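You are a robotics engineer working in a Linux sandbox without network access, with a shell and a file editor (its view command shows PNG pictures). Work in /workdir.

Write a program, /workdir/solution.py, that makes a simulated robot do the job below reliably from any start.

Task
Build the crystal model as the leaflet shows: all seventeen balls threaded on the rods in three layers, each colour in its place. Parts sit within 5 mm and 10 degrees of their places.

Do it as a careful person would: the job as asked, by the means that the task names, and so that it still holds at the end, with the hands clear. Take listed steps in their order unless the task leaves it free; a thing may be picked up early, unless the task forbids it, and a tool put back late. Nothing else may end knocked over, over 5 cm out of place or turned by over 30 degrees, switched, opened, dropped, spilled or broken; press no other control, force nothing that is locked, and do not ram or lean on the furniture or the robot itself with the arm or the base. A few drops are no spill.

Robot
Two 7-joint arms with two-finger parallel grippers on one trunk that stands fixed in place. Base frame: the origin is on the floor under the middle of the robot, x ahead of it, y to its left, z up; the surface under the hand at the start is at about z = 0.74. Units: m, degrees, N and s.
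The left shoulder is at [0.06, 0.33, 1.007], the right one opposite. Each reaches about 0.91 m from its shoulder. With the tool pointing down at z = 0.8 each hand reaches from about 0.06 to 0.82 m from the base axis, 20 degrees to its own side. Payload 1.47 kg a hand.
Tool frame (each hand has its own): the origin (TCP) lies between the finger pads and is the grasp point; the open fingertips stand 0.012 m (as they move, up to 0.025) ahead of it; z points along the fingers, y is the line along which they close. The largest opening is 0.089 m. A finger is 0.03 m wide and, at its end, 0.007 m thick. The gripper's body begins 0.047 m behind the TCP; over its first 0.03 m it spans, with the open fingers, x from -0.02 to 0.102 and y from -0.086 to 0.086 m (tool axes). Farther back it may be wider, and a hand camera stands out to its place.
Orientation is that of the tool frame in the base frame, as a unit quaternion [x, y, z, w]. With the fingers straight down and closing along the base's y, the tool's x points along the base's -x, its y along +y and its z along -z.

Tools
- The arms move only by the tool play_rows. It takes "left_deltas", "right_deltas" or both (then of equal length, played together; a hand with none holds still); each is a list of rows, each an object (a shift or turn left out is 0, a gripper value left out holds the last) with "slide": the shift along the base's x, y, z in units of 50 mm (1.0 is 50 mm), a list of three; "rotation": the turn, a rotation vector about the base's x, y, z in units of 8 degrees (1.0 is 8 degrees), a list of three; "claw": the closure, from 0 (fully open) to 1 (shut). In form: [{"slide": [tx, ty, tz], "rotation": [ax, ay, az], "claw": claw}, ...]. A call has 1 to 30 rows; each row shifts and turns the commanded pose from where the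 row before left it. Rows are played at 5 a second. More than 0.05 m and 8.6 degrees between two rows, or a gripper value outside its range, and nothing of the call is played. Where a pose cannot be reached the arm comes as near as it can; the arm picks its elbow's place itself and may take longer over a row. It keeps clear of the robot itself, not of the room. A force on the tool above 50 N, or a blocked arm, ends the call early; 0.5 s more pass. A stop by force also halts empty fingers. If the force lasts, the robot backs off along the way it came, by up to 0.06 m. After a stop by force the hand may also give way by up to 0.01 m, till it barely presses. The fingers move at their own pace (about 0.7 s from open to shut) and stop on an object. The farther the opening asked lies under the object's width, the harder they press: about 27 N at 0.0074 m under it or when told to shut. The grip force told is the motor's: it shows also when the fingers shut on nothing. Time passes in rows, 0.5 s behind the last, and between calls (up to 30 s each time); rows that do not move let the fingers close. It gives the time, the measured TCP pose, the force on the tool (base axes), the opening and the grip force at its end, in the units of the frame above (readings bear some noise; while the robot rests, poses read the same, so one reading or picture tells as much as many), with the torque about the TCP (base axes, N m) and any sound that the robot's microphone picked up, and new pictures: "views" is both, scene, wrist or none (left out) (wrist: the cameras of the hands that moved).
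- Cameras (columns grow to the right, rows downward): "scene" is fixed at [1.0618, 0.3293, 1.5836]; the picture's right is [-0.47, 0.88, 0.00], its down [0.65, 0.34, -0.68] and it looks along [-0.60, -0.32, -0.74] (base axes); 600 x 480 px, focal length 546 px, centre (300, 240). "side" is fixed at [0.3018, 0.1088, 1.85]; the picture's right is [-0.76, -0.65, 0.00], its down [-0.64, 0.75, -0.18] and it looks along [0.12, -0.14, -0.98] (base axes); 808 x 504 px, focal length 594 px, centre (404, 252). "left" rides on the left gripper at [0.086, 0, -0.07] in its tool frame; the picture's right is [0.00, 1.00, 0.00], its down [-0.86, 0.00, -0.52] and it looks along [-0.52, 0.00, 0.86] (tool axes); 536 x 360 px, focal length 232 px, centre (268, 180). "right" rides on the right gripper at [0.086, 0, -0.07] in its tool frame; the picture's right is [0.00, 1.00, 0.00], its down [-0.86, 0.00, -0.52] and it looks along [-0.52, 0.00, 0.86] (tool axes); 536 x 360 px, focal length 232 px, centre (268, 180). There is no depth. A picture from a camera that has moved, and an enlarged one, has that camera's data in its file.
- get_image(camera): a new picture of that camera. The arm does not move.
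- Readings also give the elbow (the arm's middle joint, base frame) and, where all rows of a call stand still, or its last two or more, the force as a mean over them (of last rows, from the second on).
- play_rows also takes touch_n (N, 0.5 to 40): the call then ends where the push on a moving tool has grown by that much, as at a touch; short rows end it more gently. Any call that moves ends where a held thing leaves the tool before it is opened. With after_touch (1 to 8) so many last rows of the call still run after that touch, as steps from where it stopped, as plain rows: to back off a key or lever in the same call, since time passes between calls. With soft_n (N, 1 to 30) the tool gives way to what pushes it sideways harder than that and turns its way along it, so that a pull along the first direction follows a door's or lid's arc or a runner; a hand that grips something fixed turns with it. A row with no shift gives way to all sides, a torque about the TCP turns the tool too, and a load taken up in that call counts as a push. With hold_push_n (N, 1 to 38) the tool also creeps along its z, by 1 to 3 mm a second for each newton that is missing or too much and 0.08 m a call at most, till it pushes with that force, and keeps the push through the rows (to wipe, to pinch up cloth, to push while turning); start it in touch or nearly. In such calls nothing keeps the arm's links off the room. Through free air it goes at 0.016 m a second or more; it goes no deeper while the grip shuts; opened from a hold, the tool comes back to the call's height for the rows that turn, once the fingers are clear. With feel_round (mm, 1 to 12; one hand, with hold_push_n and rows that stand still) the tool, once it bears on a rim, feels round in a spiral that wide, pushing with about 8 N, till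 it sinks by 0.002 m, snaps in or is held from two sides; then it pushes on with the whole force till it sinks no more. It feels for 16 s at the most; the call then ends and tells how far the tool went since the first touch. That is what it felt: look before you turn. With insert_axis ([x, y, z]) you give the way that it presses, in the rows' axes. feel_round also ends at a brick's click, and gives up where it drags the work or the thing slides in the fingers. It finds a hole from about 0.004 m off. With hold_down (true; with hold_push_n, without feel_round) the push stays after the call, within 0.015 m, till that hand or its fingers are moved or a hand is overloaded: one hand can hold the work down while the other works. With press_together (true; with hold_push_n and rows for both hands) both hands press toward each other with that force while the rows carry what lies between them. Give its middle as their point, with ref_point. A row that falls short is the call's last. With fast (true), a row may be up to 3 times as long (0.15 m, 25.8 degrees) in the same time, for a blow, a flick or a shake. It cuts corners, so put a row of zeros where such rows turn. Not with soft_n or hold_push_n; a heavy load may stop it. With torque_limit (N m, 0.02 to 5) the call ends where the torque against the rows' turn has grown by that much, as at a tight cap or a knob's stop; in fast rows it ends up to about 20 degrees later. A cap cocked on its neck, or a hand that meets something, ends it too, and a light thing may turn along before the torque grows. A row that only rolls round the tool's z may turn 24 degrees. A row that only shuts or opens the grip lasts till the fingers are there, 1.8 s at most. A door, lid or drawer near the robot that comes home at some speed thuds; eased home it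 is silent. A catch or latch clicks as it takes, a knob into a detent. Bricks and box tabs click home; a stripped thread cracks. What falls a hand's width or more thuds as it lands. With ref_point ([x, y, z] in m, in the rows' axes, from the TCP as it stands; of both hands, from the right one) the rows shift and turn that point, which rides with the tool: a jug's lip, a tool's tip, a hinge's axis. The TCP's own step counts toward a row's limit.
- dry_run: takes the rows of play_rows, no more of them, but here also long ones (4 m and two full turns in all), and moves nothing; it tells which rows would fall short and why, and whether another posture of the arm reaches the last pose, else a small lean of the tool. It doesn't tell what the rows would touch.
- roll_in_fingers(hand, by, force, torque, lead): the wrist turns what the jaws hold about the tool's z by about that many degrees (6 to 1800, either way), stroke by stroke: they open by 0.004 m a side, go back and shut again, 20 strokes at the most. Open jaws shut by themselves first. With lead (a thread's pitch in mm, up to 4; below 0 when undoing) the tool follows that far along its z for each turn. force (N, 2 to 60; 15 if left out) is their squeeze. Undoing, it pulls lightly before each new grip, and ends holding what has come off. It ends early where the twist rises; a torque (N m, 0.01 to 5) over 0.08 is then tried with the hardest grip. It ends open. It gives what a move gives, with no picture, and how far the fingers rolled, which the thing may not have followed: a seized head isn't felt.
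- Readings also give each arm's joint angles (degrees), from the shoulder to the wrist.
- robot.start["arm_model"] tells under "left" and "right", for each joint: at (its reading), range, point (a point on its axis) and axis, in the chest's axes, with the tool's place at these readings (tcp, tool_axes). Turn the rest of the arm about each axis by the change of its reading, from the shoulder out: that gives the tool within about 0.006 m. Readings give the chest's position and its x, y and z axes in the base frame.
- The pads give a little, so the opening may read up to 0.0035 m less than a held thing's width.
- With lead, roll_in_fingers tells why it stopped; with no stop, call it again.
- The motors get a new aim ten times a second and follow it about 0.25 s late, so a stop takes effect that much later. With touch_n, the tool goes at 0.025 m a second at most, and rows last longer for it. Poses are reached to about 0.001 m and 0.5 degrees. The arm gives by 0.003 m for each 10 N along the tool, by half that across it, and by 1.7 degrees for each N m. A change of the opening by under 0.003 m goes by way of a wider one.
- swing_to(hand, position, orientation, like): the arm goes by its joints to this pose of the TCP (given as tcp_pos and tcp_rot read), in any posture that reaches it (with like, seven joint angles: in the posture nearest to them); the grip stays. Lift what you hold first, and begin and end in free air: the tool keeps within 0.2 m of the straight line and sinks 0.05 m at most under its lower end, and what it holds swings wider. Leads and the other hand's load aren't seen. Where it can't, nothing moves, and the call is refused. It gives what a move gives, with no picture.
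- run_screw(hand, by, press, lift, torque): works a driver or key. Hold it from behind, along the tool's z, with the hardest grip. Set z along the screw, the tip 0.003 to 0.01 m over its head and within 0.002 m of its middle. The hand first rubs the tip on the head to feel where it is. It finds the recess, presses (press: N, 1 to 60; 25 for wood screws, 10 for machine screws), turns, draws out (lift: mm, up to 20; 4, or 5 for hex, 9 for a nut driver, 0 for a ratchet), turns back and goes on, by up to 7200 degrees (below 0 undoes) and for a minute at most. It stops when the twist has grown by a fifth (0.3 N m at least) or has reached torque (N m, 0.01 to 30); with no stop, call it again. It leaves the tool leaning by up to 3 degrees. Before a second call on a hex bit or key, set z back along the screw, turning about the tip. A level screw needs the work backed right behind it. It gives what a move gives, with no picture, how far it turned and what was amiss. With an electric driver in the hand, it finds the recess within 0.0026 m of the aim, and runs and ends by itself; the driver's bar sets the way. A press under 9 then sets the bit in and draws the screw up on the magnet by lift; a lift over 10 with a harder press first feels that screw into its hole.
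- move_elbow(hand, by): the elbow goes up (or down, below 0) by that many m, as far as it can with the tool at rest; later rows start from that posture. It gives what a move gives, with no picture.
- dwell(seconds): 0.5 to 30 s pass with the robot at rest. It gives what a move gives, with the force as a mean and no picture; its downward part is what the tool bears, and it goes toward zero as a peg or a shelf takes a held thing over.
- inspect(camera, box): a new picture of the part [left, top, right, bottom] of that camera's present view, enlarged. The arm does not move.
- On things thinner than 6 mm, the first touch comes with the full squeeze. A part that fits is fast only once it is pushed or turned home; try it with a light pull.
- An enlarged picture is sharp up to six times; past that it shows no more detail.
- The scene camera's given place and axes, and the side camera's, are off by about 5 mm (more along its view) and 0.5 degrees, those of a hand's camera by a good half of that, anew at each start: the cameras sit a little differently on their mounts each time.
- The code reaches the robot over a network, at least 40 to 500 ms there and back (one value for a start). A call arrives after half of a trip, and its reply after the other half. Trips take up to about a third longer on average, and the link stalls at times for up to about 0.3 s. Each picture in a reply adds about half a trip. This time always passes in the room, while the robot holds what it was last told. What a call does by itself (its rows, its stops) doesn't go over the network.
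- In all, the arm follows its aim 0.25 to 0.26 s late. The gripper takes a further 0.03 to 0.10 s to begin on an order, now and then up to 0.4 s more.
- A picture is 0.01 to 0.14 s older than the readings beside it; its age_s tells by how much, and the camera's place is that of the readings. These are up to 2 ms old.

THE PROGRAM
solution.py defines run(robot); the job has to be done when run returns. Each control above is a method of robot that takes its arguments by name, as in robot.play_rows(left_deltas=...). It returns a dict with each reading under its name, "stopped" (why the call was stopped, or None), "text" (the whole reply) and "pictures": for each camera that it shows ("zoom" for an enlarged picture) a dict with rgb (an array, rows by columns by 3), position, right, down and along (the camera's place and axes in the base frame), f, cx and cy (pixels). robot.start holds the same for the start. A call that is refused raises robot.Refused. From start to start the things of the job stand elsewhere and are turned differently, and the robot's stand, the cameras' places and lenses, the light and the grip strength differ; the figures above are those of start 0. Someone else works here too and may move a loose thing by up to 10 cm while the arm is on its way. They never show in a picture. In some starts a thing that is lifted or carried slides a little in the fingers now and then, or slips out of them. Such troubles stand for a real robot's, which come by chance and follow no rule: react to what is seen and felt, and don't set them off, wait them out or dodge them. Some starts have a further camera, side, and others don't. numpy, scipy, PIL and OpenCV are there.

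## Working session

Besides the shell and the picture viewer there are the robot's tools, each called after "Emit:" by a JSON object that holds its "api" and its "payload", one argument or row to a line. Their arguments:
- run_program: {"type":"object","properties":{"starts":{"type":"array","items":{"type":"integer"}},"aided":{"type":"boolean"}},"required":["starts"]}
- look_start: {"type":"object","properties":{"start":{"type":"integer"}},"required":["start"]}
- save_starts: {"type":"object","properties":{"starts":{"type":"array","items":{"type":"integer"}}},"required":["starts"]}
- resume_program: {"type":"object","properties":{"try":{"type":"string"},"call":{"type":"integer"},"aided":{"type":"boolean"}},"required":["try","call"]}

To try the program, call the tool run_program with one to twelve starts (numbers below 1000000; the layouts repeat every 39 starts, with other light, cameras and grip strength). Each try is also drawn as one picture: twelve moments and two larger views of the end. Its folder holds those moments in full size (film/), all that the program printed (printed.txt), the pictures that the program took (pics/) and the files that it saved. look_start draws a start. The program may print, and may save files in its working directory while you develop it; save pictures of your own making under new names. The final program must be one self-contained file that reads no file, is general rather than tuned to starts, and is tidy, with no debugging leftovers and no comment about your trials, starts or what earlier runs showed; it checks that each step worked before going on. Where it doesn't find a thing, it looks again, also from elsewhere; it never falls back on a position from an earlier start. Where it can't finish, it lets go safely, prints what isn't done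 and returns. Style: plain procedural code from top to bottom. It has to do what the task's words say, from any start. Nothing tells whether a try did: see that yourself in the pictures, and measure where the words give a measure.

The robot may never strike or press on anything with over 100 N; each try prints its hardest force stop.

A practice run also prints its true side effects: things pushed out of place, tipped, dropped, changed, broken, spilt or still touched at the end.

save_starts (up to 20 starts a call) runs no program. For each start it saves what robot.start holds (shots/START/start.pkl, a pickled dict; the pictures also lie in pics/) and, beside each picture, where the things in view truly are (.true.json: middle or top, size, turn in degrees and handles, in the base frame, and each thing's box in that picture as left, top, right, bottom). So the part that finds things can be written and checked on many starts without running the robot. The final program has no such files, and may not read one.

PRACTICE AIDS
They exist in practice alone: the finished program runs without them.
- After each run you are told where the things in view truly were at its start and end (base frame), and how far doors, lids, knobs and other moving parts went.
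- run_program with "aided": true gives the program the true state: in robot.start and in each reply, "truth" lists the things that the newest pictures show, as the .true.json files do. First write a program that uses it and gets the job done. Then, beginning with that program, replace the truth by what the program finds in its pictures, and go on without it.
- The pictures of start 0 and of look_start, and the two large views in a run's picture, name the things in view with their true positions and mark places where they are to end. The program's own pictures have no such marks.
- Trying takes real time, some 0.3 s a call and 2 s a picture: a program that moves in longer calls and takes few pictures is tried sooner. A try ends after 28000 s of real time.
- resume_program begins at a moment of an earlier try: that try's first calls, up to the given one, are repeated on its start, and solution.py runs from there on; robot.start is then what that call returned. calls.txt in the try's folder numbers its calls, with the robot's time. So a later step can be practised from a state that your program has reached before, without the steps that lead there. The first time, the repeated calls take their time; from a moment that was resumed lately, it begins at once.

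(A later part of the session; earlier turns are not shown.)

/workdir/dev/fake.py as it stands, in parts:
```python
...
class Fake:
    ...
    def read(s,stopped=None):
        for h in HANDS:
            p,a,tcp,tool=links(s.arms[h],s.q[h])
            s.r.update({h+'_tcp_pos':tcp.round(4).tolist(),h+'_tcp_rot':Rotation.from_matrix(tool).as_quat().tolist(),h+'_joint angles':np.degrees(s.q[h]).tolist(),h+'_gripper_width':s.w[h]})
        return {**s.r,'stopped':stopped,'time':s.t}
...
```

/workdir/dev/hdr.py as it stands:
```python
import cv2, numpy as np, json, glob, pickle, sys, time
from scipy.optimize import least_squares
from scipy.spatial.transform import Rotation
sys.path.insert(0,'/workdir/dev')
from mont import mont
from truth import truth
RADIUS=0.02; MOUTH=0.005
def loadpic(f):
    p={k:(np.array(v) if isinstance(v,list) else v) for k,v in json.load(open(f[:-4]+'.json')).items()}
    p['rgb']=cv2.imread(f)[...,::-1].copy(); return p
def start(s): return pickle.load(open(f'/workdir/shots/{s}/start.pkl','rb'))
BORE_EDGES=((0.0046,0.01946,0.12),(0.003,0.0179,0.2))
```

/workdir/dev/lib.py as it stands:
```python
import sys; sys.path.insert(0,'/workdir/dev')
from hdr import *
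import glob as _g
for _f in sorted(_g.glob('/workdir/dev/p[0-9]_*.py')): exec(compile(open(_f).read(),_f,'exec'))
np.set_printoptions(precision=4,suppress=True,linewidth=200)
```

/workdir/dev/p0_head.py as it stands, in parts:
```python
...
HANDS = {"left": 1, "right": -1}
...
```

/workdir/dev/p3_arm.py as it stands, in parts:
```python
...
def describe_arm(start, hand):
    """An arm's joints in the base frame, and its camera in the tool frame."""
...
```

View /workdir/runs/009_start0/film.png

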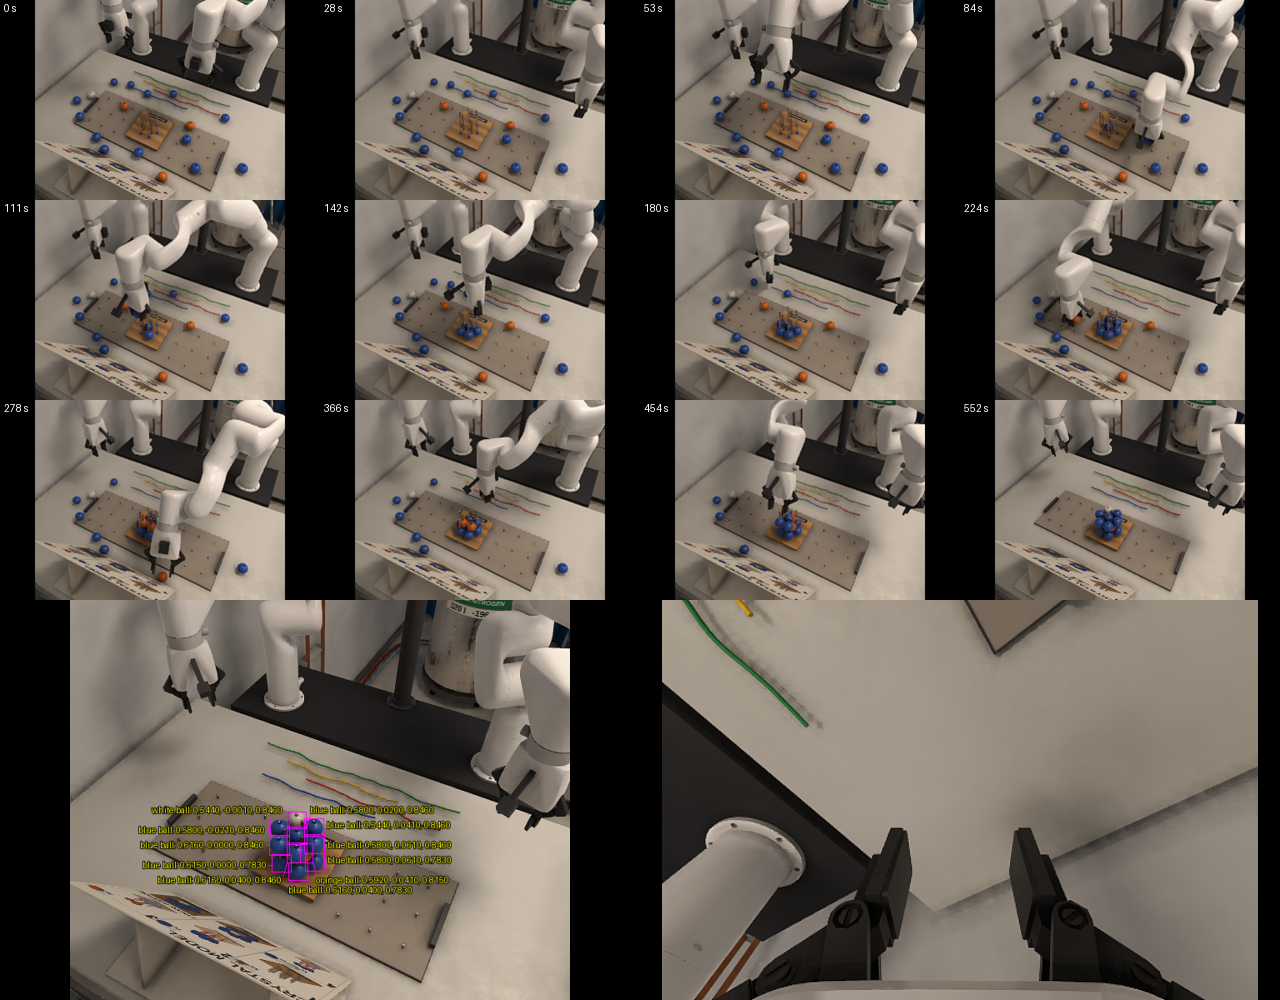

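```bash
cd /workdir && ls runs/009_start0 && ls runs/009_start0/pics | wc -l && sed 's/np.float64//g' runs/009_start0/printed.txt | cut -c1-210 | head -120
```

```text
calls.txt
film
film.png
pics
printed.txt
solution.py
212
  leaflet [0.763, 0.028, 0.74, -0.0] 1.18
   4.5   go left ([0.39, 0.399, 0.94, -0.0, -0.0, 102.0], (0.32)) best 0.32 at [0.3904, 0.3981, 0.9394, -0.0, -0.0, 102.0] elbow [-0.02, 0.36, 1.29] 
   7.0   go right ([0.489, 0.0569, 1.0557, 0.0, 0.0, 335.0], (0.43)) best 0.43 at [0.4869, 0.0591, 1.056, 0.0, 0.0, 335.0] elbow [0.13, -0.17, 1.25] 
   7.0   base [0.579, 0.023, 0.7634, 0.0164] 1.14
   7.0   dots 5
   7.0   kit [0.5826, 0.0204, 0.7591, 0.0029] {'left': [-0.0, -0.0, -0.0, 0.0, 0.0, 0.0], 'right': [-0.0, 0.3, -0.5, -3.8, -0.7, -0.4]} 0.13
  10.2   go right ([0.5161, -0.0101, 0.9287, 0.0, 0.0, 284.0], (0.23)) best 0.23 at [0.5173, -0.0143, 0.9287, -0.0, 0.0, 283.0] elbow [0.12, -0.16, 1.24] 
  10.2   base [0.5806, 0.0184, 0.7591, 0.0229] 1.38
  10.2   dots 6
  10.2   kit [0.579, 0.02, 0.7586, 0.0023] {'left': [-0.0, -0.0, -0.0, 0.0, -0.0, -0.0], 'right': [-0.9, -1.8, -2.0, -1.7, -3.2, -0.8]} 0.25
  13.4   go right ([0.653, -0.0751, 1.0383, 24.0, -18.0, 234.0], (0.4)) best 0.4 at [0.654, -0.0758, 1.039, 24.0, -18.0, 234.0] elbow [0.16, -0.2, 1.26] 
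  13.4   base [0.582, 0.021, 0.7586, 0.0023] 1.12
  13.4   dots 6
  13.4   kit [0.5796, 0.02, 0.7607, 0.0032] {'left': [-0.0, -0.0, 0.0, 0.0, -0.0, 0.0], 'right': [0.5, -0.8, -4.1, -3.5, -5.6, -2.8]} 0.21
  13.4     swing 1 [0.6213, 0.0221, 0.9407, 1.0, -15.0, 184.0] [69.0, 28.0, -64.0, 93.0, 53.0, 59.0, -64.0]
  17.8   go right ([0.6213, 0.0221, 0.9407, 1.0, -15.0, 184.0], (0.38)) best 0.38 at [0.6208, 0.0219, 0.9401, 1.0, -15.0, 184.0] elbow [0.16, -0.13, 1.2] 
  17.8   base [0.5796, 0.018, 0.7607, 0.0232] 1.2
  17.8   dots 5
  17.8   kit [0.5792, 0.0199, 0.7622, 0.0029] {'left': [-0.0, 0.0, 0.0, -0.0, 0.0, 0.0], 'right': [-0.4, 0.4, -5.3, -1.5, -4.5, -2.1]} 0.19
  20.6   go right ([0.4676, 0.1188, 1.0564, 1.0, -15.0, 184.0], (0.95)) best 0.95 at [0.4699, 0.1191, 1.0562, 1.0, -15.0, 184.0] elbow [0.07, -0.14, 1.24] 
  20.6   base [0.5792, 0.0199, 0.7622, 0.0029] 1.5
  20.6   dots 7
  20.6   kit [0.5793, 0.0197, 0.7623, 0.0016] {'left': [-0.0, -0.0, -0.0, -0.0, 0.0, -0.0], 'right': [0.2, -0.1, -4.8, -3.4, -6.0, -0.9]} 0.36
  24.8   go right ([0.498, -0.0182, 0.9442, -0.0, -0.0, 94.0], (0.62)) best 0.62 at [0.496, -0.0181, 0.9465, -0.0, -0.0, 94.0] elbow [0.08, -0.12, 1.22] 
  24.8   base [0.5783, 0.0197, 0.7623, 0.0016] 1.32
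  24.8   dots 6
  24.8   kit [0.5793, 0.0198, 0.7626, 0.0007] {'left': [0.0, -0.0, 0.0, -0.0, 0.0, 0.0], 'right': [0.4, -0.2, -5.1, -3.7, -6.6, -0.2]} 0.38
  28.2   go right ([0.39, -0.3592, 0.94, -0.0, -0.0, 115.0], (0.16)) best 0.16 at [0.3915, -0.3594, 0.9346, 0.0, 0.0, 115.0] elbow [0.01, -0.18, 1.26] 
  31.5   go left ([0.5046, -0.0217, 1.0548, -0.0, 0.0, 29.0], (1.06)) best 1.06 at [0.5042, -0.0206, 1.0546, -0.0, -0.0, 29.0] elbow [0.17, 0.25, 1.27] 
  31.5   base [0.5833, 0.0218, 0.7626, 0.0007] 1.32
  31.5   dots 7
  31.5   kit [0.5793, 0.0198, 0.7626, 0.0007] {'left': [-1.1, -2.7, -5.4, 2.0, 1.0, -1.9], 'right': [0.4, -0.3, -5.0, -3.7, -6.6, -0.2]} 0.33
  34.8   go left ([0.6611, 0.0615, 0.923, -15.0, 3.0, 79.0], (0.36)) best 0.36 at [0.6613, 0.0592, 0.9222, -14.0, 3.0, 79.0] elbow [0.27, 0.25, 1.2] 
  34.8   base [0.5803, 0.0178, 0.7626, 0.0007] 1.19
  34.8   dots 6
  34.8   kit [0.5793, 0.0198, 0.7627, 0.0004] {'left': [-0.8, -0.7, -4.0, 7.2, 0.4, -2.1], 'right': [0.4, -0.2, -5.1, -3.6, -6.7, -0.1]} 0.41
  37.9   go left ([0.5161, -0.0848, 1.0417, -12.0, -9.0, 129.0], (0.31)) best 0.31 at [0.5159, -0.0843, 1.0423, -11.0, -10.0, 129.0] elbow [0.15, 0.24, 1.27] 
  37.9   base [0.5793, 0.0188, 0.7627, 0.0204] 1.04
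  37.9   dots 5
  37.9   kit [0.5794, 0.0199, 0.7626, 0.0026] {'left': [-0.4, 0.1, -3.3, 9.0, 0.5, -7.9], 'right': [0.4, -0.3, -5.0, -3.6, -6.6, -0.5]} 0.5
  41.2   go left ([0.6491, 0.0188, 0.9015, -0.0, -0.0, 179.0], (0.25)) best 0.25 at [0.6473, 0.0184, 0.9045, -0.0, -0.0, 179.0] elbow [0.26, 0.2, 1.18] 
  41.2   base [0.5794, 0.0179, 0.7626, 0.0426] 1.17
  41.2   dots 5
  41.2   kit [0.5794, 0.0198, 0.7629, 0.001] {'left': [-1.7, -0.7, -4.2, 6.2, 3.4, -3.6], 'right': [0.4, 0.1, -5.3, -2.9, -6.6, -0.1]} 0.64
  44.3   go left ([0.4933, 0.0878, 1.074, 0.0, -0.0, 219.0], (0.24)) best 0.24 at [0.4976, 0.0888, 1.0707, -0.0, 0.0, 219.0] elbow [0.12, 0.29, 1.29] 
  44.3   base [0.5794, 0.0208, 0.7629, 0.001] 1.36
  44.3   dots 7
  44.3   kit [0.5796, 0.0199, 0.7619, 0.0003] {'left': [-0.9, -2.8, -2.2, 0.8, 0.5, -2.1], 'right': [0.5, -0.7, -4.8, -4.1, -6.8, -0.3]} 0.86
  47.9   go left ([0.6563, 0.0659, 0.9437, 0.0, 0.0, 279.0], (0.68)) best 0.68 at [0.6546, 0.0649, 0.944, 0.0, 0.0, 279.0] elbow [0.25, 0.2, 1.19] 
  47.9   base [0.5816, 0.0199, 0.7619, 0.0003] 1.27
  47.9   dots 7
  47.9   kit [0.5797, 0.0199, 0.7622, -0.0002] {'left': [-1.1, -2.8, -3.1, 0.0, 0.4, -1.1], 'right': [0.5, -0.3, -5.0, -3.2, -7.0, -0.2]} 0.89
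  52.3   go left ([0.646, 0.006, 1.0881, 4.0, -30.0, 188.0], (0.42)) best 0.42 at [0.6444, 0.0062, 1.09, 4.0, -29.0, 188.0] elbow [0.17, 0.22, 1.26] 
  leaflet [0.764, 0.032, 0.739, 0.012] 0.54
  52.3   noted 12 known 12 {'blue': 9, 'orange': 2, 'white': 1}
  52.3   noted 15 known 16 {'blue': 12, 'orange': 3, 'white': 1}
  52.3   noted 13 known 17 {'blue': 13, 'orange': 3, 'white': 1}
  52.3 === step 0 blue [0.0, 0.0] known 17
  52.3 choose ('blue', [0.6983, 0.0393, 0.7663], [0.0, 0.0, 1.0], (0.83), 0) left 0.61
  57.2   go left ([0.698, 0.0394, 0.829, -5.0, -11.0, 156.0], (1.61)) best 1.61 at [0.6964, 0.0399, 0.8276, -5.0, -11.0, 156.0] elbow [0.27, 0.2, 1.18] 
  57.2   noted 3 known 17 {'blue': 13, 'orange': 3, 'white': 1}
  57.2   look True ('blue', [0.6986, 0.0389, 0.7663], [0.01, 0.01, 1.0], (0.83), 1)
  64.1   in hand ('blue', [-3.8, 0.4, 12.6], [0.2, -0.02, -0.98]) was [-2.3, 0.0, 12.5] w 0.0394
  67.2   go left ([0.5809, 0.02, 0.915, 1.0, -11.0, 179.0], (0.22)) best 0.22 at [0.5794, 0.0206, 0.9142, 1.0, -11.0, 179.0] elbow [0.17, 0.21, 1.25] 
  67.2   in hand ('blue', [-3.6, 0.4, 12.5], [0.19, -0.02, -0.98]) was [-3.8, 0.4, 12.6] w 0.0394
  74.3 threaded True
  74.3 === step 1 blue [0.036, 0.02] known 16
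  74.3 choose ('blue', [0.5422, 0.1828, 0.7663], [0.0, 0.0, 1.0], (0.85), 0) left 0.13
  77.0   go left ([0.5422, 0.1828, 0.8258, 0.0, 0.0, 183.0], (1.13)) best 1.13 at [0.54, 0.1842, 0.8271, 0.0, -0.0, 183.0] elbow [0.18, 0.25, 1.27] 
  77.0   noted 2 known 16 {'blue': 12, 'orange': 3, 'white': 1}
  77.0   look True ('blue', [0.5507, 0.1859, 0.7663], [0.02, 0.02, 1.0], (0.85), 1)
  85.0   in hand ('blue', [-1.6, 0.4, 11.0], [-0.03, -0.01, -1.0]) was [-0.0, 0.0, 9.5] w 0.0396
  88.3   go left ([0.6171, 0.0407, 0.9129, 1.0, 2.0, 182.0], (0.06)) best 0.06 at [0.6155, 0.0379, 0.9124, 1.0, 2.0, 183.0] elbow [0.23, 0.2, 1.21] 
  88.3   in hand ('blue', [-1.6, 0.4, 11.1], [-0.03, -0.01, -1.0]) was [-1.6, 0.4, 11.0] w 0.0396
  95.5 threaded True
  95.5 === step 2 blue [0.036, -0.02] known 15
  95.5 choose ('blue', [0.6522, 0.2685, 0.7663], [0.0, 0.0, 1.0], (0.74), 0) left 0.2
  98.6   go left ([0.6522, 0.2685, 0.8258, 0.0, 0.0, 214.0], (1.2)) best 1.2 at [0.6527, 0.2715, 0.8253, -0.0, 0.0, 214.0] elbow [0.26, 0.25, 1.21] 
  98.6   noted 2 known 15 {'blue': 11, 'orange': 3, 'white': 1}
  98.6   look True ('blue', [0.6527, 0.2679, 0.7663], [-0.0, 0.03, 1.0], (0.74), 1)
 106.5   in hand ('blue', [-0.8, 0.4, 10.2], [-0.01, -0.06, -1.0]) was [-0.0, 0.0, 9.5] w 0.0395
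 110.8   go left ([0.616, -0.0011, 0.9121, 4.0, 0.0, 169.0], (0.17)) best 0.17 at [0.6149, -0.0019, 0.9116, 4.0, -0.0, 169.0] elbow [0.24, 0.18, 1.19] 
 110.8   in hand ('blue', [-0.8, 0.4, 10.2], [-0.02, -0.08, -1.0]) was [-0.8, 0.4, 10.2] w 0.0395
 118.2 threaded True
 118.2 === step 3 blue [0.0, 0.041] known 14
 118.2 choose ('blue', [0.3303, 0.009, 0.7583], [0.0, 0.0, 1.0], (0.78), 0) left 0.24
 121.4   go left ([0.3303, 0.009, 0.8178, 0.0, 0.0, 170.0], (1.24)) best 1.24 at [0.3302, 0.0094, 0.8176, 0.0, -0.0, 170.0] elbow [0.1, 0.27, 1.29] 
 121.4   noted 2 known 14 {'blue': 10, 'orange': 3, 'white': 1}
 121.4   look True ('blue', [0.3317, 0.0168, 0.7583], [0.01, 0.03, 1.0], (0.78), 1)
 130.5   in hand ('blue', [-2.5, 0.4, 10.7], [-0.03, -0.02, -1.0]) was [-0.0, 0.0, 9.5] w 0.0393
 134.3   go left ([0.5817, 0.0589, 0.9126, 2.0, 0.0, 133.0], (0.16)) best 0.16 at [0.5789, 0.0584, 0.9107, 2.0, 0.0, 133.0] elbow [0.2, 0.22, 1.25] 
 134.3   in hand ('blue', [-2.4, 0.4, 10.6], [-0.02, -0.03, -1.0]) was [-2.5, 0.4, 10.7] w 0.0393
 139.1     STOP left stopped in row 7 (left hand): the force on the tool changed by as much as was asked; the commanded pose now lies on the row's line, as far along as the tool got at [0.5823, 0.0583, 0.8962, 
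 141.5 threaded True
 141.5 === step 4 blue [0.0, -0.041] known 13
 141.5 choose ('blue', [0.3485, 0.2933, 0.7583], [0.0, 0.0, 1.0], (0.9), 0) left 0.34
 144.9   go left ([0.3485, 0.2933, 0.8178, 0.0, 0.0, 133.0], (1.34)) best 1.34 at [0.3493, 0.2916, 0.818, 0.0, -0.0, 133.0] elbow [0.02, 0.39, 1.3] 
 144.9   noted 1 known 13 {'blue': 9, 'orange': 3, 'white': 1}
 144.9   look True ('blue', [0.3559, 0.2958, 0.7583], [0.01, -0.0, 1.0], (0.9), 1)
 154.1   in hand ('blue', [-1.2, 0.4, 10.8], [-0.01, 0.0, -1.0]) was [-0.0, 0.0, 9.5] w 0.0391
 159.0   go left ([0.5795, -0.0225, 0.9127, 1.0, -0.0, 66.0], (0.28)) best 0.28 at [0.5785, -0.0239, 0.9103, 0.0, -0.0, 66.0] elbow [0.22, 0.19, 1.22] 
 159.0   in hand ('blue', [-1.0, 0.4, 10.6], [-0.01, 0.03, -1.0]) was [-1.2, 0.4, 10.8] w 0.0391
 166.5 threaded True
 166.5 === step 5 blue [-0.036, 0.02] known 12
 166.5 choose ('blue', [0.3763, -0.207, 0.7583], [0.0, 0.0, 1.0], (0.91), 0) right 0.87
 170.3   go left ([0.39, 0.3989, 0.94, -0.0, -0.0, 102.0], (0.26)) best 0.26 at [0.3892, 0.3986, 0.9432, 0.0, 0.0, 101.0] elbow [-0.02, 0.4, 1.28] 
 172.4   go right ([0.3763, -0.207, 0.8178, 0.0, 0.0, 121.0], (1.87)) best 1.87 at [0.3771, -0.2062, 0.8182, 0.0, 0.0, 121.0] elbow [0.01, -0.18, 1.26] 
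 172.4   noted 1 known 12 {'blue': 8, 'orange': 3, 'white': 1}
 172.4   look True ('blue', [0.3744, -0.2086, 0.7583], [0.02, -0.01, 1.0], (0.91), 1)
 179.7   in hand ('blue', [-0.8, -0.6, 11.1], [-0.02, -0.03, -1.0]) was [-0.0, 0.0, 9.5] w 0.039
 184.0   go right ([0.5441, 0.0389, 0.913, 2.0, -1.0, 127.0], (0.17)) best 0.17 at [0.5411, 0.0387, 0.9133, 2.0, -1.0, 128.0] elbow [0.14, -0.11, 1.2] 
 184.0   in hand ('blue', [-0.8, -0.6, 11.1], [-0.02, -0.03, -1.0]) was [-0.8, -0.6, 11.1] w 0.039
 194.0 threaded True
 194.0 === step 6 blue [-0.036, -0.02] known 11
 194.0 choose ('blue', [0.3908, -0.0987, 0.7583], [0.0, 0.0, 1.0], (0.76), 0) right 0.37
 196.8   go right ([0.3908, -0.0987, 0.8178, 0.0, 0.0, 135.0], (1.37)) best 1.37 at [0.3914, -0.0999, 0.8184, 0.0, -0.0, 135.0] elbow [0.04, -0.19, 1.27] 
 196.8   noted 1 known 11 {'blue': 7, 'orange': 3, 'white': 1}
 196.8   look True ('blue', [0.3902, -0.0995, 0.7583], [0.01, -0.0, 1.0], (0.76), 1)
 203.7   in hand ('blue', [-0.0, -0.6, 9.5], [-0.02, -0.01, -1.0]) was [-0.0, 0.0, 9.5] w 0.039
 208.4   go right ([0.5449, -0.0007, 0.9115, -1.0, 1.0, 244.0], (0.33)) best 0.33 at [0.5443, -0.0018, 0.9096, -1.0, 2.0, 244.0] elbow [0.17, -0.16, 1.23] 
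```

```bash
cd /workdir && sed 's/np.float64//g' runs/009_start0/printed.txt | sed -n 120,260p | grep -v noted | cut -c1-330 | sed 's/stopped in row \([0-9]*\) ([a-z]* hand): the force on the tool changed by as much as was asked; the commanded pose now lies on the row.s line, as far along as the tool got/TOUCH r\1/' | cut -c1-200; grep STOP runs/009_start0/printed.txt | head -1
```

```text
 208.4   go right ([0.5449, -0.0007, 0.9115, -1.0, 1.0, 244.0], (0.33)) best 0.33 at [0.5443, -0.0018, 0.9096, -1.0, 2.0, 244.0] elbow [0.17, -0.16, 1.23] 
 208.4   in hand ('blue', [0.0, -0.6, 9.5], [-0.02, -0.01, -1.0]) was [-0.0, -0.6, 9.5] w 0.039
 214.7 threaded True
 214.7 === step 7 orange [0.012, 0.02] known 10
 214.7 choose ('orange', [0.5191, -0.1496, 0.7663], [0.0, 0.0, 1.0], (0.86), 0) right 0.42
 217.4   go right ([0.5191, -0.1496, 0.8318, 0.0, 0.0, 251.0], (1.42)) best 1.42 at [0.5193, -0.1525, 0.8311, -0.0, 0.0, 251.0] elbow [0.15, -0.21, 1.26] 
 217.4   look False ('orange', [0.5191, -0.1496, 0.7663], [0.0, 0.0, 1.0], (0.86), 1)
 217.4 === step 7 orange [0.012, 0.02] known 10
 217.4 choose ('orange', [0.607, -0.1402, 0.7663], [0.0, 0.0, 1.0], (0.86), 0) right 0.48
 219.6   go right ([0.607, -0.1402, 0.8318, 0.0, 0.0, 269.0], (1.48)) best 1.48 at [0.6063, -0.1372, 0.8304, -0.0, -0.0, 269.0] elbow [0.21, -0.19, 1.22] 
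 219.6   look True ('orange', [0.605, -0.1398, 0.7663], [0.01, 0.02, 1.0], (0.86), 1)
 227.5   in hand ('orange', [0.6, -0.6, 17.5], [-0.01, 0.02, -1.0]) was [-0.0, 0.0, 15.5] w 0.0392
 231.0   go right ([0.5917, 0.0398, 0.9194, -0.0, -1.0, 265.0], (0.07)) best 0.07 at [0.5941, 0.0409, 0.9172, -0.0, -1.0, 265.0] elbow [0.21, -0.15, 1.19] 
 231.0   in hand ('orange', [1.0, -0.6, 17.3], [-0.02, 0.02, -1.0]) was [0.6, -0.6, 17.5] w 0.0392
 238.3 threaded True
 238.3 === step 8 orange [0.012, -0.02] known 9
 238.3 choose ('orange', [0.4764, 0.172, 0.7663], [0.0, 0.0, 1.0], (0.61), 0) left 1.08
 238.3     swing 2 [0.39, -0.3591, 0.94, 0.0, 0.0, 265.0] [59.0, 43.0, -39.0, 67.0, 24.0, 78.0, -62.0]
 244.4   go right ([0.39, -0.3591, 0.94, 0.0, -0.0, 265.0], (0.2)) best 0.2 at [0.3887, -0.3609, 0.9413, -0.0, -0.0, 265.0] elbow [-0.02, -0.4, 1.28] 
 246.9   go left ([0.4764, 0.172, 0.8318, 0.0, 0.0, 109.0], (2.08)) best 2.08 at [0.4773, 0.1744, 0.8313, -0.0, 0.0, 110.0] elbow [0.14, 0.28, 1.29] 
 246.9   look True ('orange', [0.4761, 0.1712, 0.7663], [0.01, 0.02, 1.0], (0.8), 1)
 253.7   in hand ('orange', [-2.3, 0.4, 18.5], [-0.01, 0.03, -1.0]) was [-0.0, 0.0, 15.5] w 0.0393
 257.4   go left ([0.5932, -0.0028, 0.9204, 0.0, 2.0, 108.0], (0.07)) best 0.07 at [0.5921, -0.003, 0.9201, 0.0, 1.0, 108.0] elbow [0.23, 0.2, 1.21] 
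 257.4   in hand ('orange', [-2.1, 0.4, 18.4], [-0.02, 0.02, -1.0]) was [-2.3, 0.4, 18.5] w 0.0393
 264.9 threaded True
 264.9 === step 9 orange [-0.024, 0.0] known 8
 264.9 choose ('orange', [0.7407, 0.1701, 0.7583], [0.0, 0.0, 1.0], (0.8), 0) left 0.71
 268.4   go left ([0.7399, 0.1701, 0.8215, -1.0, -24.0, 177.0], (1.71)) best 1.71 at [0.7404, 0.1691, 0.8213, -1.0, -24.0, 177.0] elbow [0.27, 0.21, 1.18] 
 268.4   look True ('orange', [0.7414, 0.1698, 0.7583], None, (0.8), 1)
 268.4     swing 1 [0.7373, 0.1686, 0.7743, 10.0, -34.0, 17.0] [36.0, 44.0, -26.0, 92.0, 26.0, 26.0, -4.0]
 275.9   go left ([0.7373, 0.1686, 0.8243, 10.0, -34.0, 17.0], (5.6)) best 5.6 at [0.7378, 0.1693, 0.8241, 10.0, -34.0, 17.0] elbow [0.27, 0.25, 1.2] 
 275.9   look True ('orange', [0.7412, 0.1713, 0.7583], [-0.97, 0.18, -0.16], (0.8), 1)
 275.9     swing None [0.7367, 0.1723, 0.7713, -10.0, -44.0, 167.0] [22.0, 39.0, -9.0, 96.0, -45.0, 19.0, -107.0]
 275.9     swing None [0.7366, 0.1715, 0.7713, -2.0, -45.0, 177.0] [22.0, 39.0, -9.0, 96.0, -45.0, 19.0, -107.0]
 275.9     swing 4 [0.7366, 0.1707, 0.7713, 5.0, -45.0, 187.0] [22.0, 39.0, -9.0, 96.0, -45.0, 19.0, -107.0]
 286.8   go left ([0.7366, 0.1707, 0.8213, 5.0, -45.0, 187.0], (5.99)) best 5.82 at [0.7357, 0.1709, 0.8212, 5.0, -45.0, 187.0] elbow [0.28, 0.3, 1.2] 
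 286.8   look True ('orange', [0.7416, 0.1701, 0.7583], [-0.97, 0.18, -0.16], (0.8), 1)
 294.9   in hand ('orange', [-6.3, 0.4, 12.7], [0.27, -0.93, -0.26]) was [-6.0, 0.0, 12.5] w 0.0395
 294.9   go left FAILED best inf at [0.7376, 0.1688, 0.8214, 5.0, -45.0, 187.0] elbow [0.28, 0.3, 1.2] 
 294.9 threaded False
 294.9 put down
 298.3   go left ([0.5481, 0.2593, 0.8292, 10.0, -1.0, 192.0], (5.72)) best 5.72 at [0.5476, 0.2587, 0.8292, 10.0, -1.0, 192.0] elbow [0.2, 0.34, 1.27] 
 303.9     STOP left TOUCH r11 at [0.5485, 0.258, 0.7782, 10.0, -1.0, 192.0] aim [0.5481, 0.2593, 0.7752, 10.0, -1.0, 192.0] F [0.3, 0.3, 0.1] w 0.0395
 306.3 === step 9 orange [-0.024, 0.0] known 8
 306.3 choose ('orange', [0.5426, 0.2586, 0.7653], [0.07, 0.9, 0.43], 1.0, 0) left 1.28
 310.0   go left ([0.5432, 0.2628, 0.8313, -36.0, 5.0, 262.0], (2.28)) best 2.28 at [0.543, 0.2627, 0.8316, -36.0, 5.0, 262.0] elbow [0.21, 0.41, 1.26] 
 310.0   look True ('orange', [0.5423, 0.2559, 0.7663], None, 1.0, 1)
 313.9   go left ([0.5423, 0.2559, 0.8258, 0.0, 0.0, 201.0], (4.11)) best 4.11 at [0.5423, 0.256, 0.8254, 0.0, -0.0, 201.0] elbow [0.19, 0.35, 1.27] 
 313.9   look True ('orange', [0.5425, 0.2562, 0.7663], None, 1.0, 1)
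 318.1   go left ([0.5425, 0.2562, 0.8258, 0.0, 0.0, 111.0], (4.17)) best 4.17 at [0.5421, 0.2562, 0.8246, -0.0, 0.0, 111.0] elbow [0.2, 0.39, 1.27] 
 318.1   look True ('orange', [0.5417, 0.2557, 0.7663], None, 1.0, 1)
 322.4   go left ([0.5417, 0.2557, 0.8258, 0.0, 0.0, 21.0], (4.63)) best 4.63 at [0.5417, 0.2558, 0.826, -0.0, -0.0, 21.0] elbow [0.21, 0.44, 1.24] 
 322.4   look True ('orange', [0.5409, 0.2563, 0.7663], [-0.86, -0.03, 0.5], 1.0, 1)
 322.4 === step 9 orange [-0.024, 0.0] known 8
 322.4 choose ('orange', [0.5409, 0.2563, 0.7663], [-0.86, -0.03, 0.5], 1.0, 1) left 2.32
 322.4     swing None [0.5363, 0.2562, 0.7793, 1.0, -45.0, 181.0] [-52.0, 32.0, 65.0, 122.0, -39.0, 50.0, -123.0]
 329.0   go left ([0.5364, 0.2554, 0.8293, 9.0, -44.0, 191.0], (3.74)) best 3.32 at [0.5368, 0.2555, 0.829, 9.0, -44.0, 191.0] elbow [0.15, 0.34, 1.29] 
 329.0   look True ('orange', [0.5429, 0.2561, 0.7663], [-0.88, -0.04, 0.48], 1.0, 2)
 336.3   in hand ('orange', [-6.1, 0.4, 13.3], [-0.33, -0.13, -0.94]) was [-6.0, 0.0, 12.5] w 0.0391
 341.2   go left ([0.5528, 0.0102, 0.9124, 17.0, -11.0, 78.0], (0.41)) best 0.41 at [0.553, 0.0112, 0.9142, 17.0, -11.0, 78.0] elbow [0.26, 0.29, 1.22] 
 341.2   in hand ('orange', [-6.0, 0.4, 13.2], [0.13, -0.92, -0.38]) was [-6.1, 0.4, 13.3] w 0.0391
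 341.2 threaded False
 341.2 put down
 344.5   go left ([0.4067, 0.0147, 0.8215, -3.0, -9.0, 78.0], (5.12)) best 5.12 at [0.4078, 0.0108, 0.8192, -3.0, -9.0, 79.0] elbow [0.21, 0.34, 1.26] 
 352.3 === step 9 orange [-0.024, 0.0] known 8
 352.3 choose ('orange', [0.4108, 0.0189, 0.7573], [0.8, -0.29, 0.53], 1.0, 0) left 1.32
 355.8   go left ([0.4126, 0.0178, 0.8233, 13.0, 20.0, 148.0], (2.32)) best 2.32 at [0.4148, 0.0193, 0.8221, 13.0, 21.0, 148.0] elbow [0.27, 0.28, 1.21] 
 355.8   look True ('orange', [0.4096, 0.0121, 0.7583], [0.01, 0.0, 1.0], 1.0, 1)
 358.2   go left ([0.4096, 0.0121, 0.8238, 0.0, 0.0, 148.0], (1.45)) best 1.45 at [0.4099, 0.0128, 0.8241, -0.0, -0.0, 148.0] elbow [0.2, 0.31, 1.27] 
 358.2   look True ('orange', [0.4104, 0.0118, 0.7583], [-0.02, 0.02, 1.0], 1.0, 1)
 365.4   in hand ('orange', [-2.2, 0.4, 17.1], [-0.01, -0.01, -1.0]) was [-0.0, 0.0, 15.5] w 0.0395
 368.8   go left ([0.5581, 0.0188, 0.919, 1.0, 0.0, 148.0], (0.05)) best 0.05 at [0.5566, 0.0165, 0.9197, 1.0, 0.0, 148.0] elbow [0.26, 0.31, 1.23] 
 368.8   in hand ('orange', [-1.9, 0.4, 16.9], [-0.02, -0.01, -1.0]) was [-2.2, 0.4, 17.1] w 0.0395
 377.1 threaded True
 377.1 === step 10 blue [0.0, 0.0] known 7
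 377.1 choose ('blue', [0.5638, 0.4299, 0.7583], [0.0, 0.0, 1.0], (0.9), 0) left 0.5
 380.9   go left ([0.5638, 0.4299, 0.8238, 0.0, 0.0, 151.0], (1.5)) best 1.5 at [0.563, 0.4311, 0.8212, -0.0, 0.0, 151.0] elbow [0.19, 0.43, 1.26] 
 380.9   look True ('blue', [0.564, 0.4284, 0.7583], [0.01, 0.02, 1.0], (0.9), 1)
 387.8   in hand ('blue', [-1.3, 0.4, 18.3], [-0.01, -0.03, -1.0]) was [-0.0, 0.0, 15.5] w 0.0395
 392.9   go left ([0.5808, 0.0189, 0.9202, 2.0, -1.0, 149.0], (0.13)) best 0.13 at [0.583, 0.0193, 0.9208, 2.0, -0.0, 149.0] elbow [0.27, 0.3, 1.22] 
 392.9   in hand ('blue', [-1.3, 0.4, 18.3], [-0.01, -0.04, -1.0]) was [-1.3, 0.4, 18.3] w 0.0395
 402.0 threaded True
 402.0 === step 11 blue [0.036, 0.02] known 6
 402.0 choose ('blue', [0.3992, -0.2986, 0.7583], [0.0, 0.0, 1.0], (0.97), 0) right 1.0
 405.6   go left ([0.39, 0.3989, 0.94, -0.0, -0.0, 162.0], (0.15)) best 0.15 at [0.3914, 0.4005, 0.9424, -0.0, -0.0, 162.0] elbow [0.01, 0.26, 1.29] 
 407.6   go right ([0.3992, -0.2986, 0.8178, 0.0, 0.0, 255.0], (2.0)) best 2.0 at [0.399, -0.2985, 0.8181, -0.0, 0.0, 255.0] elbow [0.07, -0.35, 1.3] 
 407.6   look True ('blue', [0.3991, -0.2977, 0.7583], [0.0, 0.0, 1.0], (0.97), 1)
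 414.6   in hand ('blue', [0.7, -0.6, 10.9], [-0.02, 0.02, -1.0]) was [-0.0, 0.0, 9.5] w 0.039
 419.7   go right ([0.6147, 0.0399, 0.9129, -1.0, 1.0, 184.0], (0.42)) best 0.42 at [0.6142, 0.0427, 0.9123, -1.0, 1.0, 184.0] elbow [0.25, -0.17, 1.17] 
 419.7   in hand ('blue', [1.1, -0.6, 10.7], [-0.04, 0.02, -1.0]) was [0.7, -0.6, 10.9] w 0.039
 427.9 threaded True
 427.9 === step 12 blue [0.036, -0.02] known 5
 427.9 choose ('blue', [0.7164, -0.1614, 0.7583], [0.0, 0.0, 1.0], (0.84), 0) right 0.54
 430.7   go right ([0.7155, -0.1614, 0.8215, 2.0, -24.0, 184.0], (1.54)) best 1.54 at [0.7166, -0.1589, 0.8218, 2.0, -24.0, 184.0] elbow [0.25, -0.23, 1.21] 
 430.7   look True ('blue', [0.717, -0.1619, 0.7583], [0.01, -0.01, 1.0], (0.84), 1)
 439.7   in hand ('blue', [-4.7, -0.6, 14.3], [0.41, -0.01, -0.91]) was [-4.6, 0.0, 12.5] w 0.0397
 443.3   go right ([0.6135, -0.0014, 0.9169, 1.0, -24.0, 181.0], (0.07)) best 0.07 at [0.6117, 0.0007, 0.9194, 1.0, -24.0, 181.0] elbow [0.16, -0.19, 1.25] 
 443.3   in hand ('blue', [-4.2, -0.6, 14.1], [0.41, -0.0, -0.91]) was [-4.7, -0.6, 14.3] w 0.0397
 451.1 threaded True
 451.1 === step 13 blue [0.0, 0.041] known 4
 451.1 choose ('blue', [0.7503, -0.0954, 0.7583], [0.0, 0.0, 1.0], (0.84), 0) right 0.9
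 451.1     swing 2 [0.7469, -0.0953, 0.7745, -1.0, -33.0, 179.0] [62.0, 24.0, -33.0, 102.0, -0.0, 37.0, 34.0]
 455.8   go right ([0.7469, -0.0953, 0.8245, -1.0, -33.0, 179.0], (1.9)) best 1.9 at [0.745, -0.0934, 0.8253, -1.0, -33.0, 179.0] elbow [0.25, -0.16, 1.17] 
 455.8   look True ('blue', [0.7502, -0.0954, 0.7583], [-0.39, -0.03, 0.92], (0.84), 1)
 463.8   in hand ('blue', [-4.7, -0.6, 17.1], [0.17, 0.08, -0.98]) was [-6.0, 0.0, 15.5] w 0.0388
 467.5   go right ([0.5815, 0.0615, 0.9196, -5.0, -9.0, 177.0], (0.08)) best 0.08 at [0.583, 0.0619, 0.9227, -5.0, -10.0, 177.0] elbow [0.18, -0.14, 1.2] 
 467.5   in hand ('blue', [-4.8, -0.6, 17.1], [0.17, 0.07, -0.98]) was [-4.7, -0.6, 17.1] w 0.0388
 478.0 threaded True
 478.0 === step 14 blue [0.0, -0.041] known 3
 478.0 choose ('blue', [0.6683, -0.2961, 0.7663], [0.0, 0.0, 1.0], (0.9), 0) right 0.31
 481.4   go right ([0.6683, -0.2961, 0.8258, 0.0, 0.0, 183.0], (1.31)) best 1.31 at [0.6668, -0.2983, 0.8238, 0.0, 0.0, 183.0] elbow [0.27, -0.24, 1.2] 
 481.4   look True ('blue', [0.6679, -0.2959, 0.7663], [-0.0, 0.02, 1.0], (0.9), 1)
 489.5   in hand ('blue', [0.3, -0.6, 11.3], [-0.02, 0.04, -1.0]) was [-0.0, 0.0, 9.5] w 0.0393
 493.8   go right ([0.5798, -0.0213, 0.9133, -2.0, -1.0, 231.0], (0.17)) best 0.17 at [0.5801, -0.0203, 0.912, -3.0, -1.0, 231.0] elbow [0.2, -0.19, 1.23] 
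 493.8   in hand ('blue', [0.4, -0.6, 11.2], [-0.01, 0.03, -1.0]) was [0.3, -0.6, 11.3] w 0.0393
 500.9 threaded True
 500.9 === step 15 blue [-0.036, 0.02] known 2
 500.9 choose ('blue', [0.5935, -0.3828, 0.7583], [0.0, 0.0, 1.0], (0.98), 0) right 0.35
 504.2   go right ([0.5935, -0.3828, 0.8178, 0.0, 0.0, 224.0], (1.35)) best 1.35 at [0.5942, -0.383, 0.8192, -0.0, 0.0, 224.0] elbow [0.23, -0.28, 1.24] 
 504.2   look True ('blue', [0.5928, -0.3831, 0.7583], [0.01, 0.01, 1.0], (0.98), 1)
 511.3   in hand ('blue', [0.1, -0.6, 10.6], [-0.01, -0.01, -1.0]) was [-0.0, 0.0, 9.5] w 0.0394
 516.4   go right ([0.5448, 0.0407, 0.9126, -1.0, 0.0, 297.0], (0.32)) best 0.32 at [0.5455, 0.0406, 0.9123, -1.0, 0.0, 297.0] elbow [0.2, -0.19, 1.23] 
 139.1     STOP left stopped in row 7 (left hand): the force on the tool changed by as much as was asked; the commanded pose now lies on the row's line, as far along as the tool got at [0.5823, 0.0583, 0.8962, 2.0, -0.0, 133.0] aim [0.5815, 0.0589, 0.8919, 2.0, -1.0, 133.0] F [0.0, -0.3, -0.4] w 0.0393
```

```bash
cd /workdir && head -60 runs/009_start0/calls.txt | cut -c1-150; ls runs/009_start0/pics | grep png | tr '\n' ' '; cat dev/mont.py
```

```text
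1 4.5 s play_rows
2 7.0 s play_rows
3 7.2 s inspect
4 10.2 s play_rows
5 10.5 s inspect
6 13.4 s play_rows
7 13.7 s inspect
8 15.2 s swing_to
9 17.8 s play_rows
10 18.0 s inspect
11 20.6 s play_rows
12 20.9 s inspect
13 24.8 s play_rows
14 25.0 s inspect
15 28.2 s play_rows
16 31.5 s play_rows
17 31.8 s inspect
18 34.8 s play_rows
19 35.0 s inspect
20 37.9 s play_rows
21 38.1 s inspect
22 41.2 s play_rows
23 41.4 s inspect
24 44.3 s play_rows
25 44.5 s inspect
26 47.9 s play_rows
27 48.2 s inspect
28 52.3 s play_rows
29 52.5 s get_image
30 53.1 s get_image
31 53.6 s get_image
32 57.2 s play_rows
33 57.4 s get_image
34 60.1 s play_rows
35 61.7 s play_rows
36 62.8 s play_rows
37 64.1 s play_rows
38 64.2 s inspect
39 67.2 s play_rows
40 67.4 s inspect
41 69.1 s play_rows
42 70.0 s play_rows
43 71.9 s play_rows
44 73.0 s play_rows
45 74.3 s play_rows
46 74.5 s inspect
47 77.0 s play_rows
48 77.2 s get_image
49 78.6 s play_rows
50 81.1 s play_rows
51 82.6 s play_rows
52 83.7 s play_rows
53 85.0 s play_rows
54 85.2 s inspect
55 88.3 s play_rows
56 88.5 s inspect
57 90.1 s play_rows
58 91.0 s play_rows
59 93.2 s play_rows
60 94.2 s play_rows
000_left.png 000_right.png 000_scene.png 000_side.png 004_zoom.png 006_zoom.png 009_zoom.png 012_zoom.png 015_zoom.png 017_zoom.png 021_zoom.png 024_zoom.png 026_zoom.png 029_zoom.png 031_zoom.png 034_zoom.png 036_left.png 037_scene.png 038_side.png 040_left.png 046_zoom.png 049_zoom.png 056_zoom.png 058_left.png 066_zoom.png 068_zoom.png 076_zoom.png 078_left.png 085_zoom.png 088_zoom.png 095_zoom.png 097_left.png 105_zoom.png 108_zoom.png 114_zoom.png 117_left.png 125_zoom.png 128_zoom.png 134_zoom.png 138_right.png 144_zoom.png 146_zoom.png 156_zoom.png 158_right.png 164_zoom.png 166_zoom.png 172_zoom.png 174_right.png 176_right.png 183_zoom.png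 185_zoom.png 192_zoom.png 197_left.png 203_zoom.png 205_zoom.png 212_zoom.png 214_left.png 215_zoom.png 218_left.png 225_left.png 226_zoom.png 233_zoom.png 241_left.png 242_zoom.png 244_left.png 245_zoom.png 247_left.png 248_zoom.png 250_left.png 253_left.png 254_zoom.png 259_zoom.png 261_zoom.png 269_left.png 271_left.png 277_zoom.png 279_zoom.png 286_zoom.png 288_left.png 294_zoom.png 296_zoom.png 303_zoom.png 307_right.png 312_zoom.png 314_zoom.png 321_zoom.png 324_right.png 331_zoom.png 333_zoom.png 339_zoom.png 344_right.png 350_zoom.png 352_zoom.png 362_zoom.png 364_right.png 370_zoom.png 372_zoom.png 378_zoom.png 381_right.png 386_zoom.png 388_zoom.png 397_zoom.png 399_right.png 405_zoom.png 407_zoom.png 412_zoom.png import sys,cv2,numpy as np
def mont(files,cols,out,scale=1.0,labels=None):
    ims=[cv2.imread(f) if isinstance(f,str) else f for f in files]
    ims=[cv2.resize(i,None,fx=scale,fy=scale,interpolation=cv2.INTER_AREA if scale<1 else cv2.INTER_CUBIC) for i in ims]
    h=max(i.shape[0] for i in ims);w=max(i.shape[1] for i in ims)
    rows=(len(ims)+cols-1)//cols
    M=np.zeros((rows*h,cols*w,3),np.uint8)
    for k,i in enumerate(ims):
        M[k//cols*h:k//cols*h+i.shape[0],k%cols*w:k%cols*w+i.shape[1]]=i
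        if labels: cv2.putText(M,str(labels[k]),(k%cols*w+4,k//cols*h+16),0,0.55,(0,255,0),1,cv2.LINE_AA)
    cv2.imwrite(out,M)
if __name__=='__main__':
    import os
    f=sys.argv[4:]
    mont(f,int(sys.argv[2]),sys.argv[1],float(sys.argv[3]),[os.path.basename(x)[:-4] for x in f])
```

```bash
cd /workdir && P=runs/009_start0/pics && python3 dev/mont.py tmp/a.png 4 0.62 $P/214_left.png $P/215_zoom.png $P/218_left.png $P/225_left.png $P/226_zoom.png $P/233_zoom.png $P/241_left.png $P/242_zoom.png $P/245_zoom.png $P/248_zoom.png $P/250_left.png $P/253_left.png $P/254_zoom.png $P/259_zoom.png $P/261_zoom.png $P/269_left.png $P/405_zoom.png $P/407_zoom.png $P/412_zoom.png $P/036_left.png; python3 -c "
import cv2;print(cv2.imread('/workdir/$P/233_zoom.png').shape)"
```

```text
(360, 536, 3)
```

View /workdir/tmp/a.png

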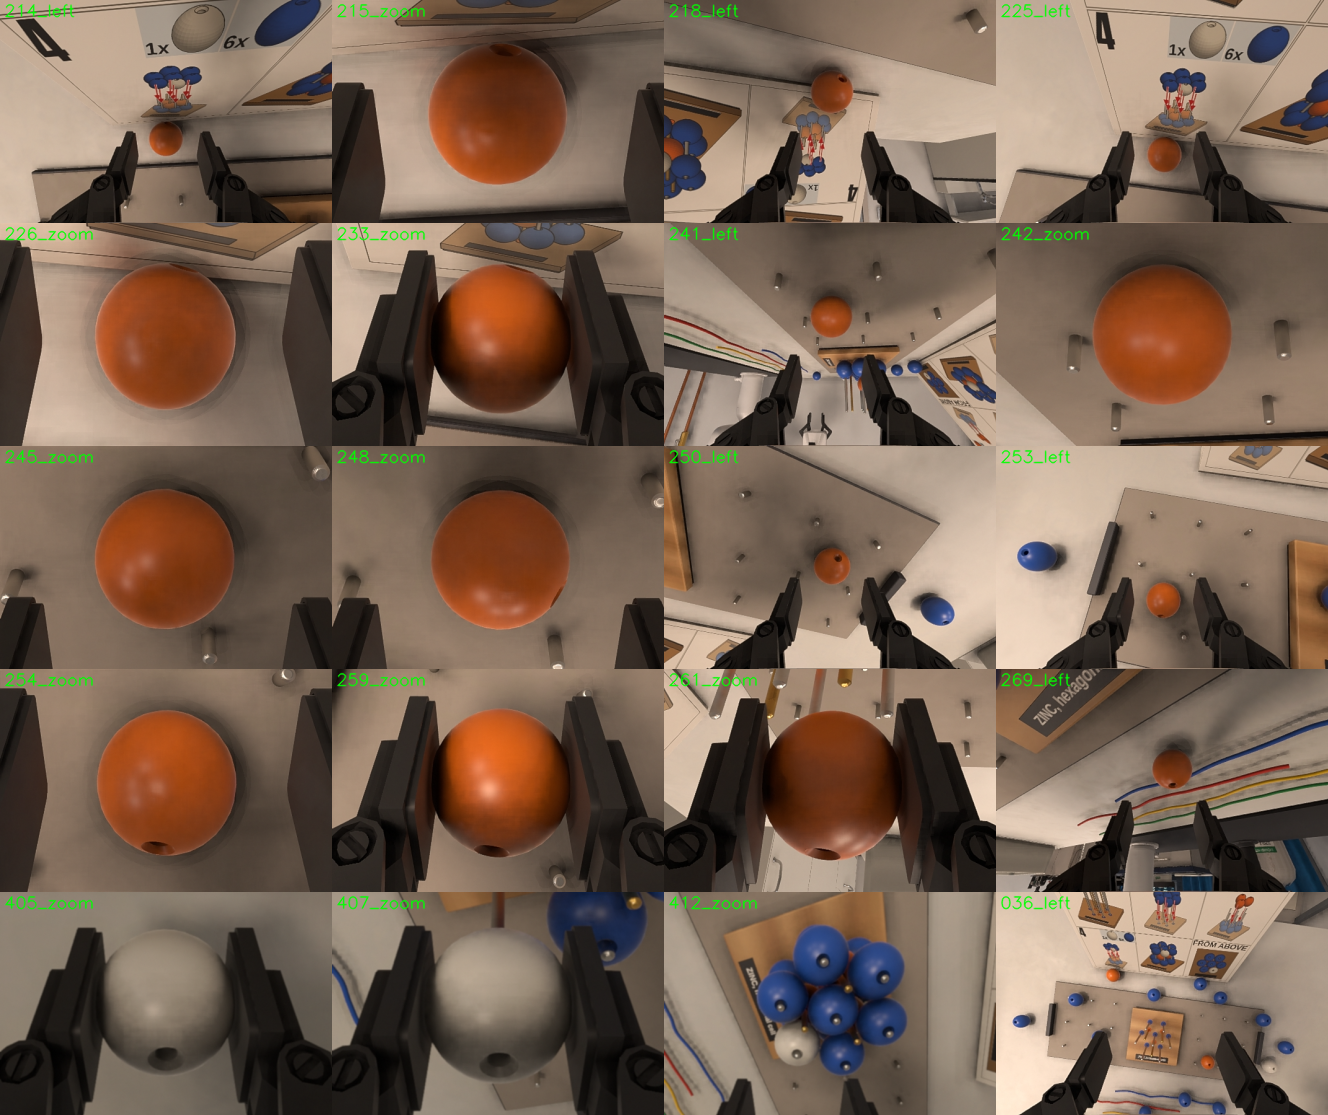

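```bash
cd /workdir && cat > tmp/t.py <<'EOF'
exec(open('/workdir/dev/lib.py').read())
s=start(0)
for h in HANDS:
    a=describe_arm(s,h); print(h,np.degrees(a.range).round(0).tolist()); print(np.degrees(a.at)); print(a.points); print(a.axes)
EOF
python3 tmp/t.py; timeout 300 python3 dev/fake.py -v 31 2>&1 | sed 's/np.float64//g' | grep -E "swing|FAILED|===" | cut -c1-170 | head -70
```

```text
left [[-175.0, 175.0], [-116.0, 118.0], [-175.0, 175.0], [-3.0, 181.0], [-175.0, 175.0], [-95.0, 178.0], [-175.0, 175.0]]
[  39.63  -12.21  -13.44  122.55   -3.01   69.37 -152.44]
[[0.0597 0.33   1.0071]
 [0.0597 0.33   1.0071]
 [0.012  0.3695 1.2935]
 [0.0582 0.3471 1.3043]
 [0.3685 0.19   1.256 ]
 [0.3685 0.19   1.256 ]
 [0.4359 0.155  1.159 ]]
[[ 0.      0.     -1.    ]
 [ 0.6375  0.7705  0.    ]
 [ 0.163  -0.1348 -0.9774]
 [ 0.445   0.8942 -0.0492]
 [-0.83    0.4324  0.3524]
 [ 0.462   0.8869  0.    ]
 [ 0.0001 -0.0001  1.    ]]
right [[-175.0, 175.0], [-116.0, 118.0], [-175.0, 175.0], [-3.0, 181.0], [-175.0, 175.0], [-95.0, 178.0], [-175.0, 175.0]]
[  78.17  -36.71  -46.83  127.07  -26.25   80.95 -137.9 ]
[[ 0.0599 -0.33    1.0071]
 [ 0.0599 -0.33    1.0071]
 [ 0.0241 -0.5014  1.242 ]
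 [ 0.0675 -0.4811  1.2635]
 [ 0.3495 -0.2724  1.2784]
 [ 0.3495 -0.2724  1.2784]
 [ 0.406  -0.2214  1.1814]]
[[ 0.      0.      1.    ]
 [-0.9789  0.2045  0.    ]
 [-0.1223 -0.5851  0.8017]
 [-0.5501  0.7123  0.4359]
 [ 0.7329  0.662  -0.157 ]
 [-0.6704  0.742  -0.001 ]
 [ 0.001  -0.0004 -1.    ]]
  31.4     swing 2 [0.39, -0.3299, 0.94, 0.0, 0.0, 120.0] [77.0, 35.0, -48.0, 85.0, 26.0, 73.0, 106.0]
  66.4     swing 1 [0.6589, 0.094, 1.0875, 14.0, -27.0, 208.0] [60.0, 62.0, -85.0, 74.0, 62.0, 93.0, 84.0]
```

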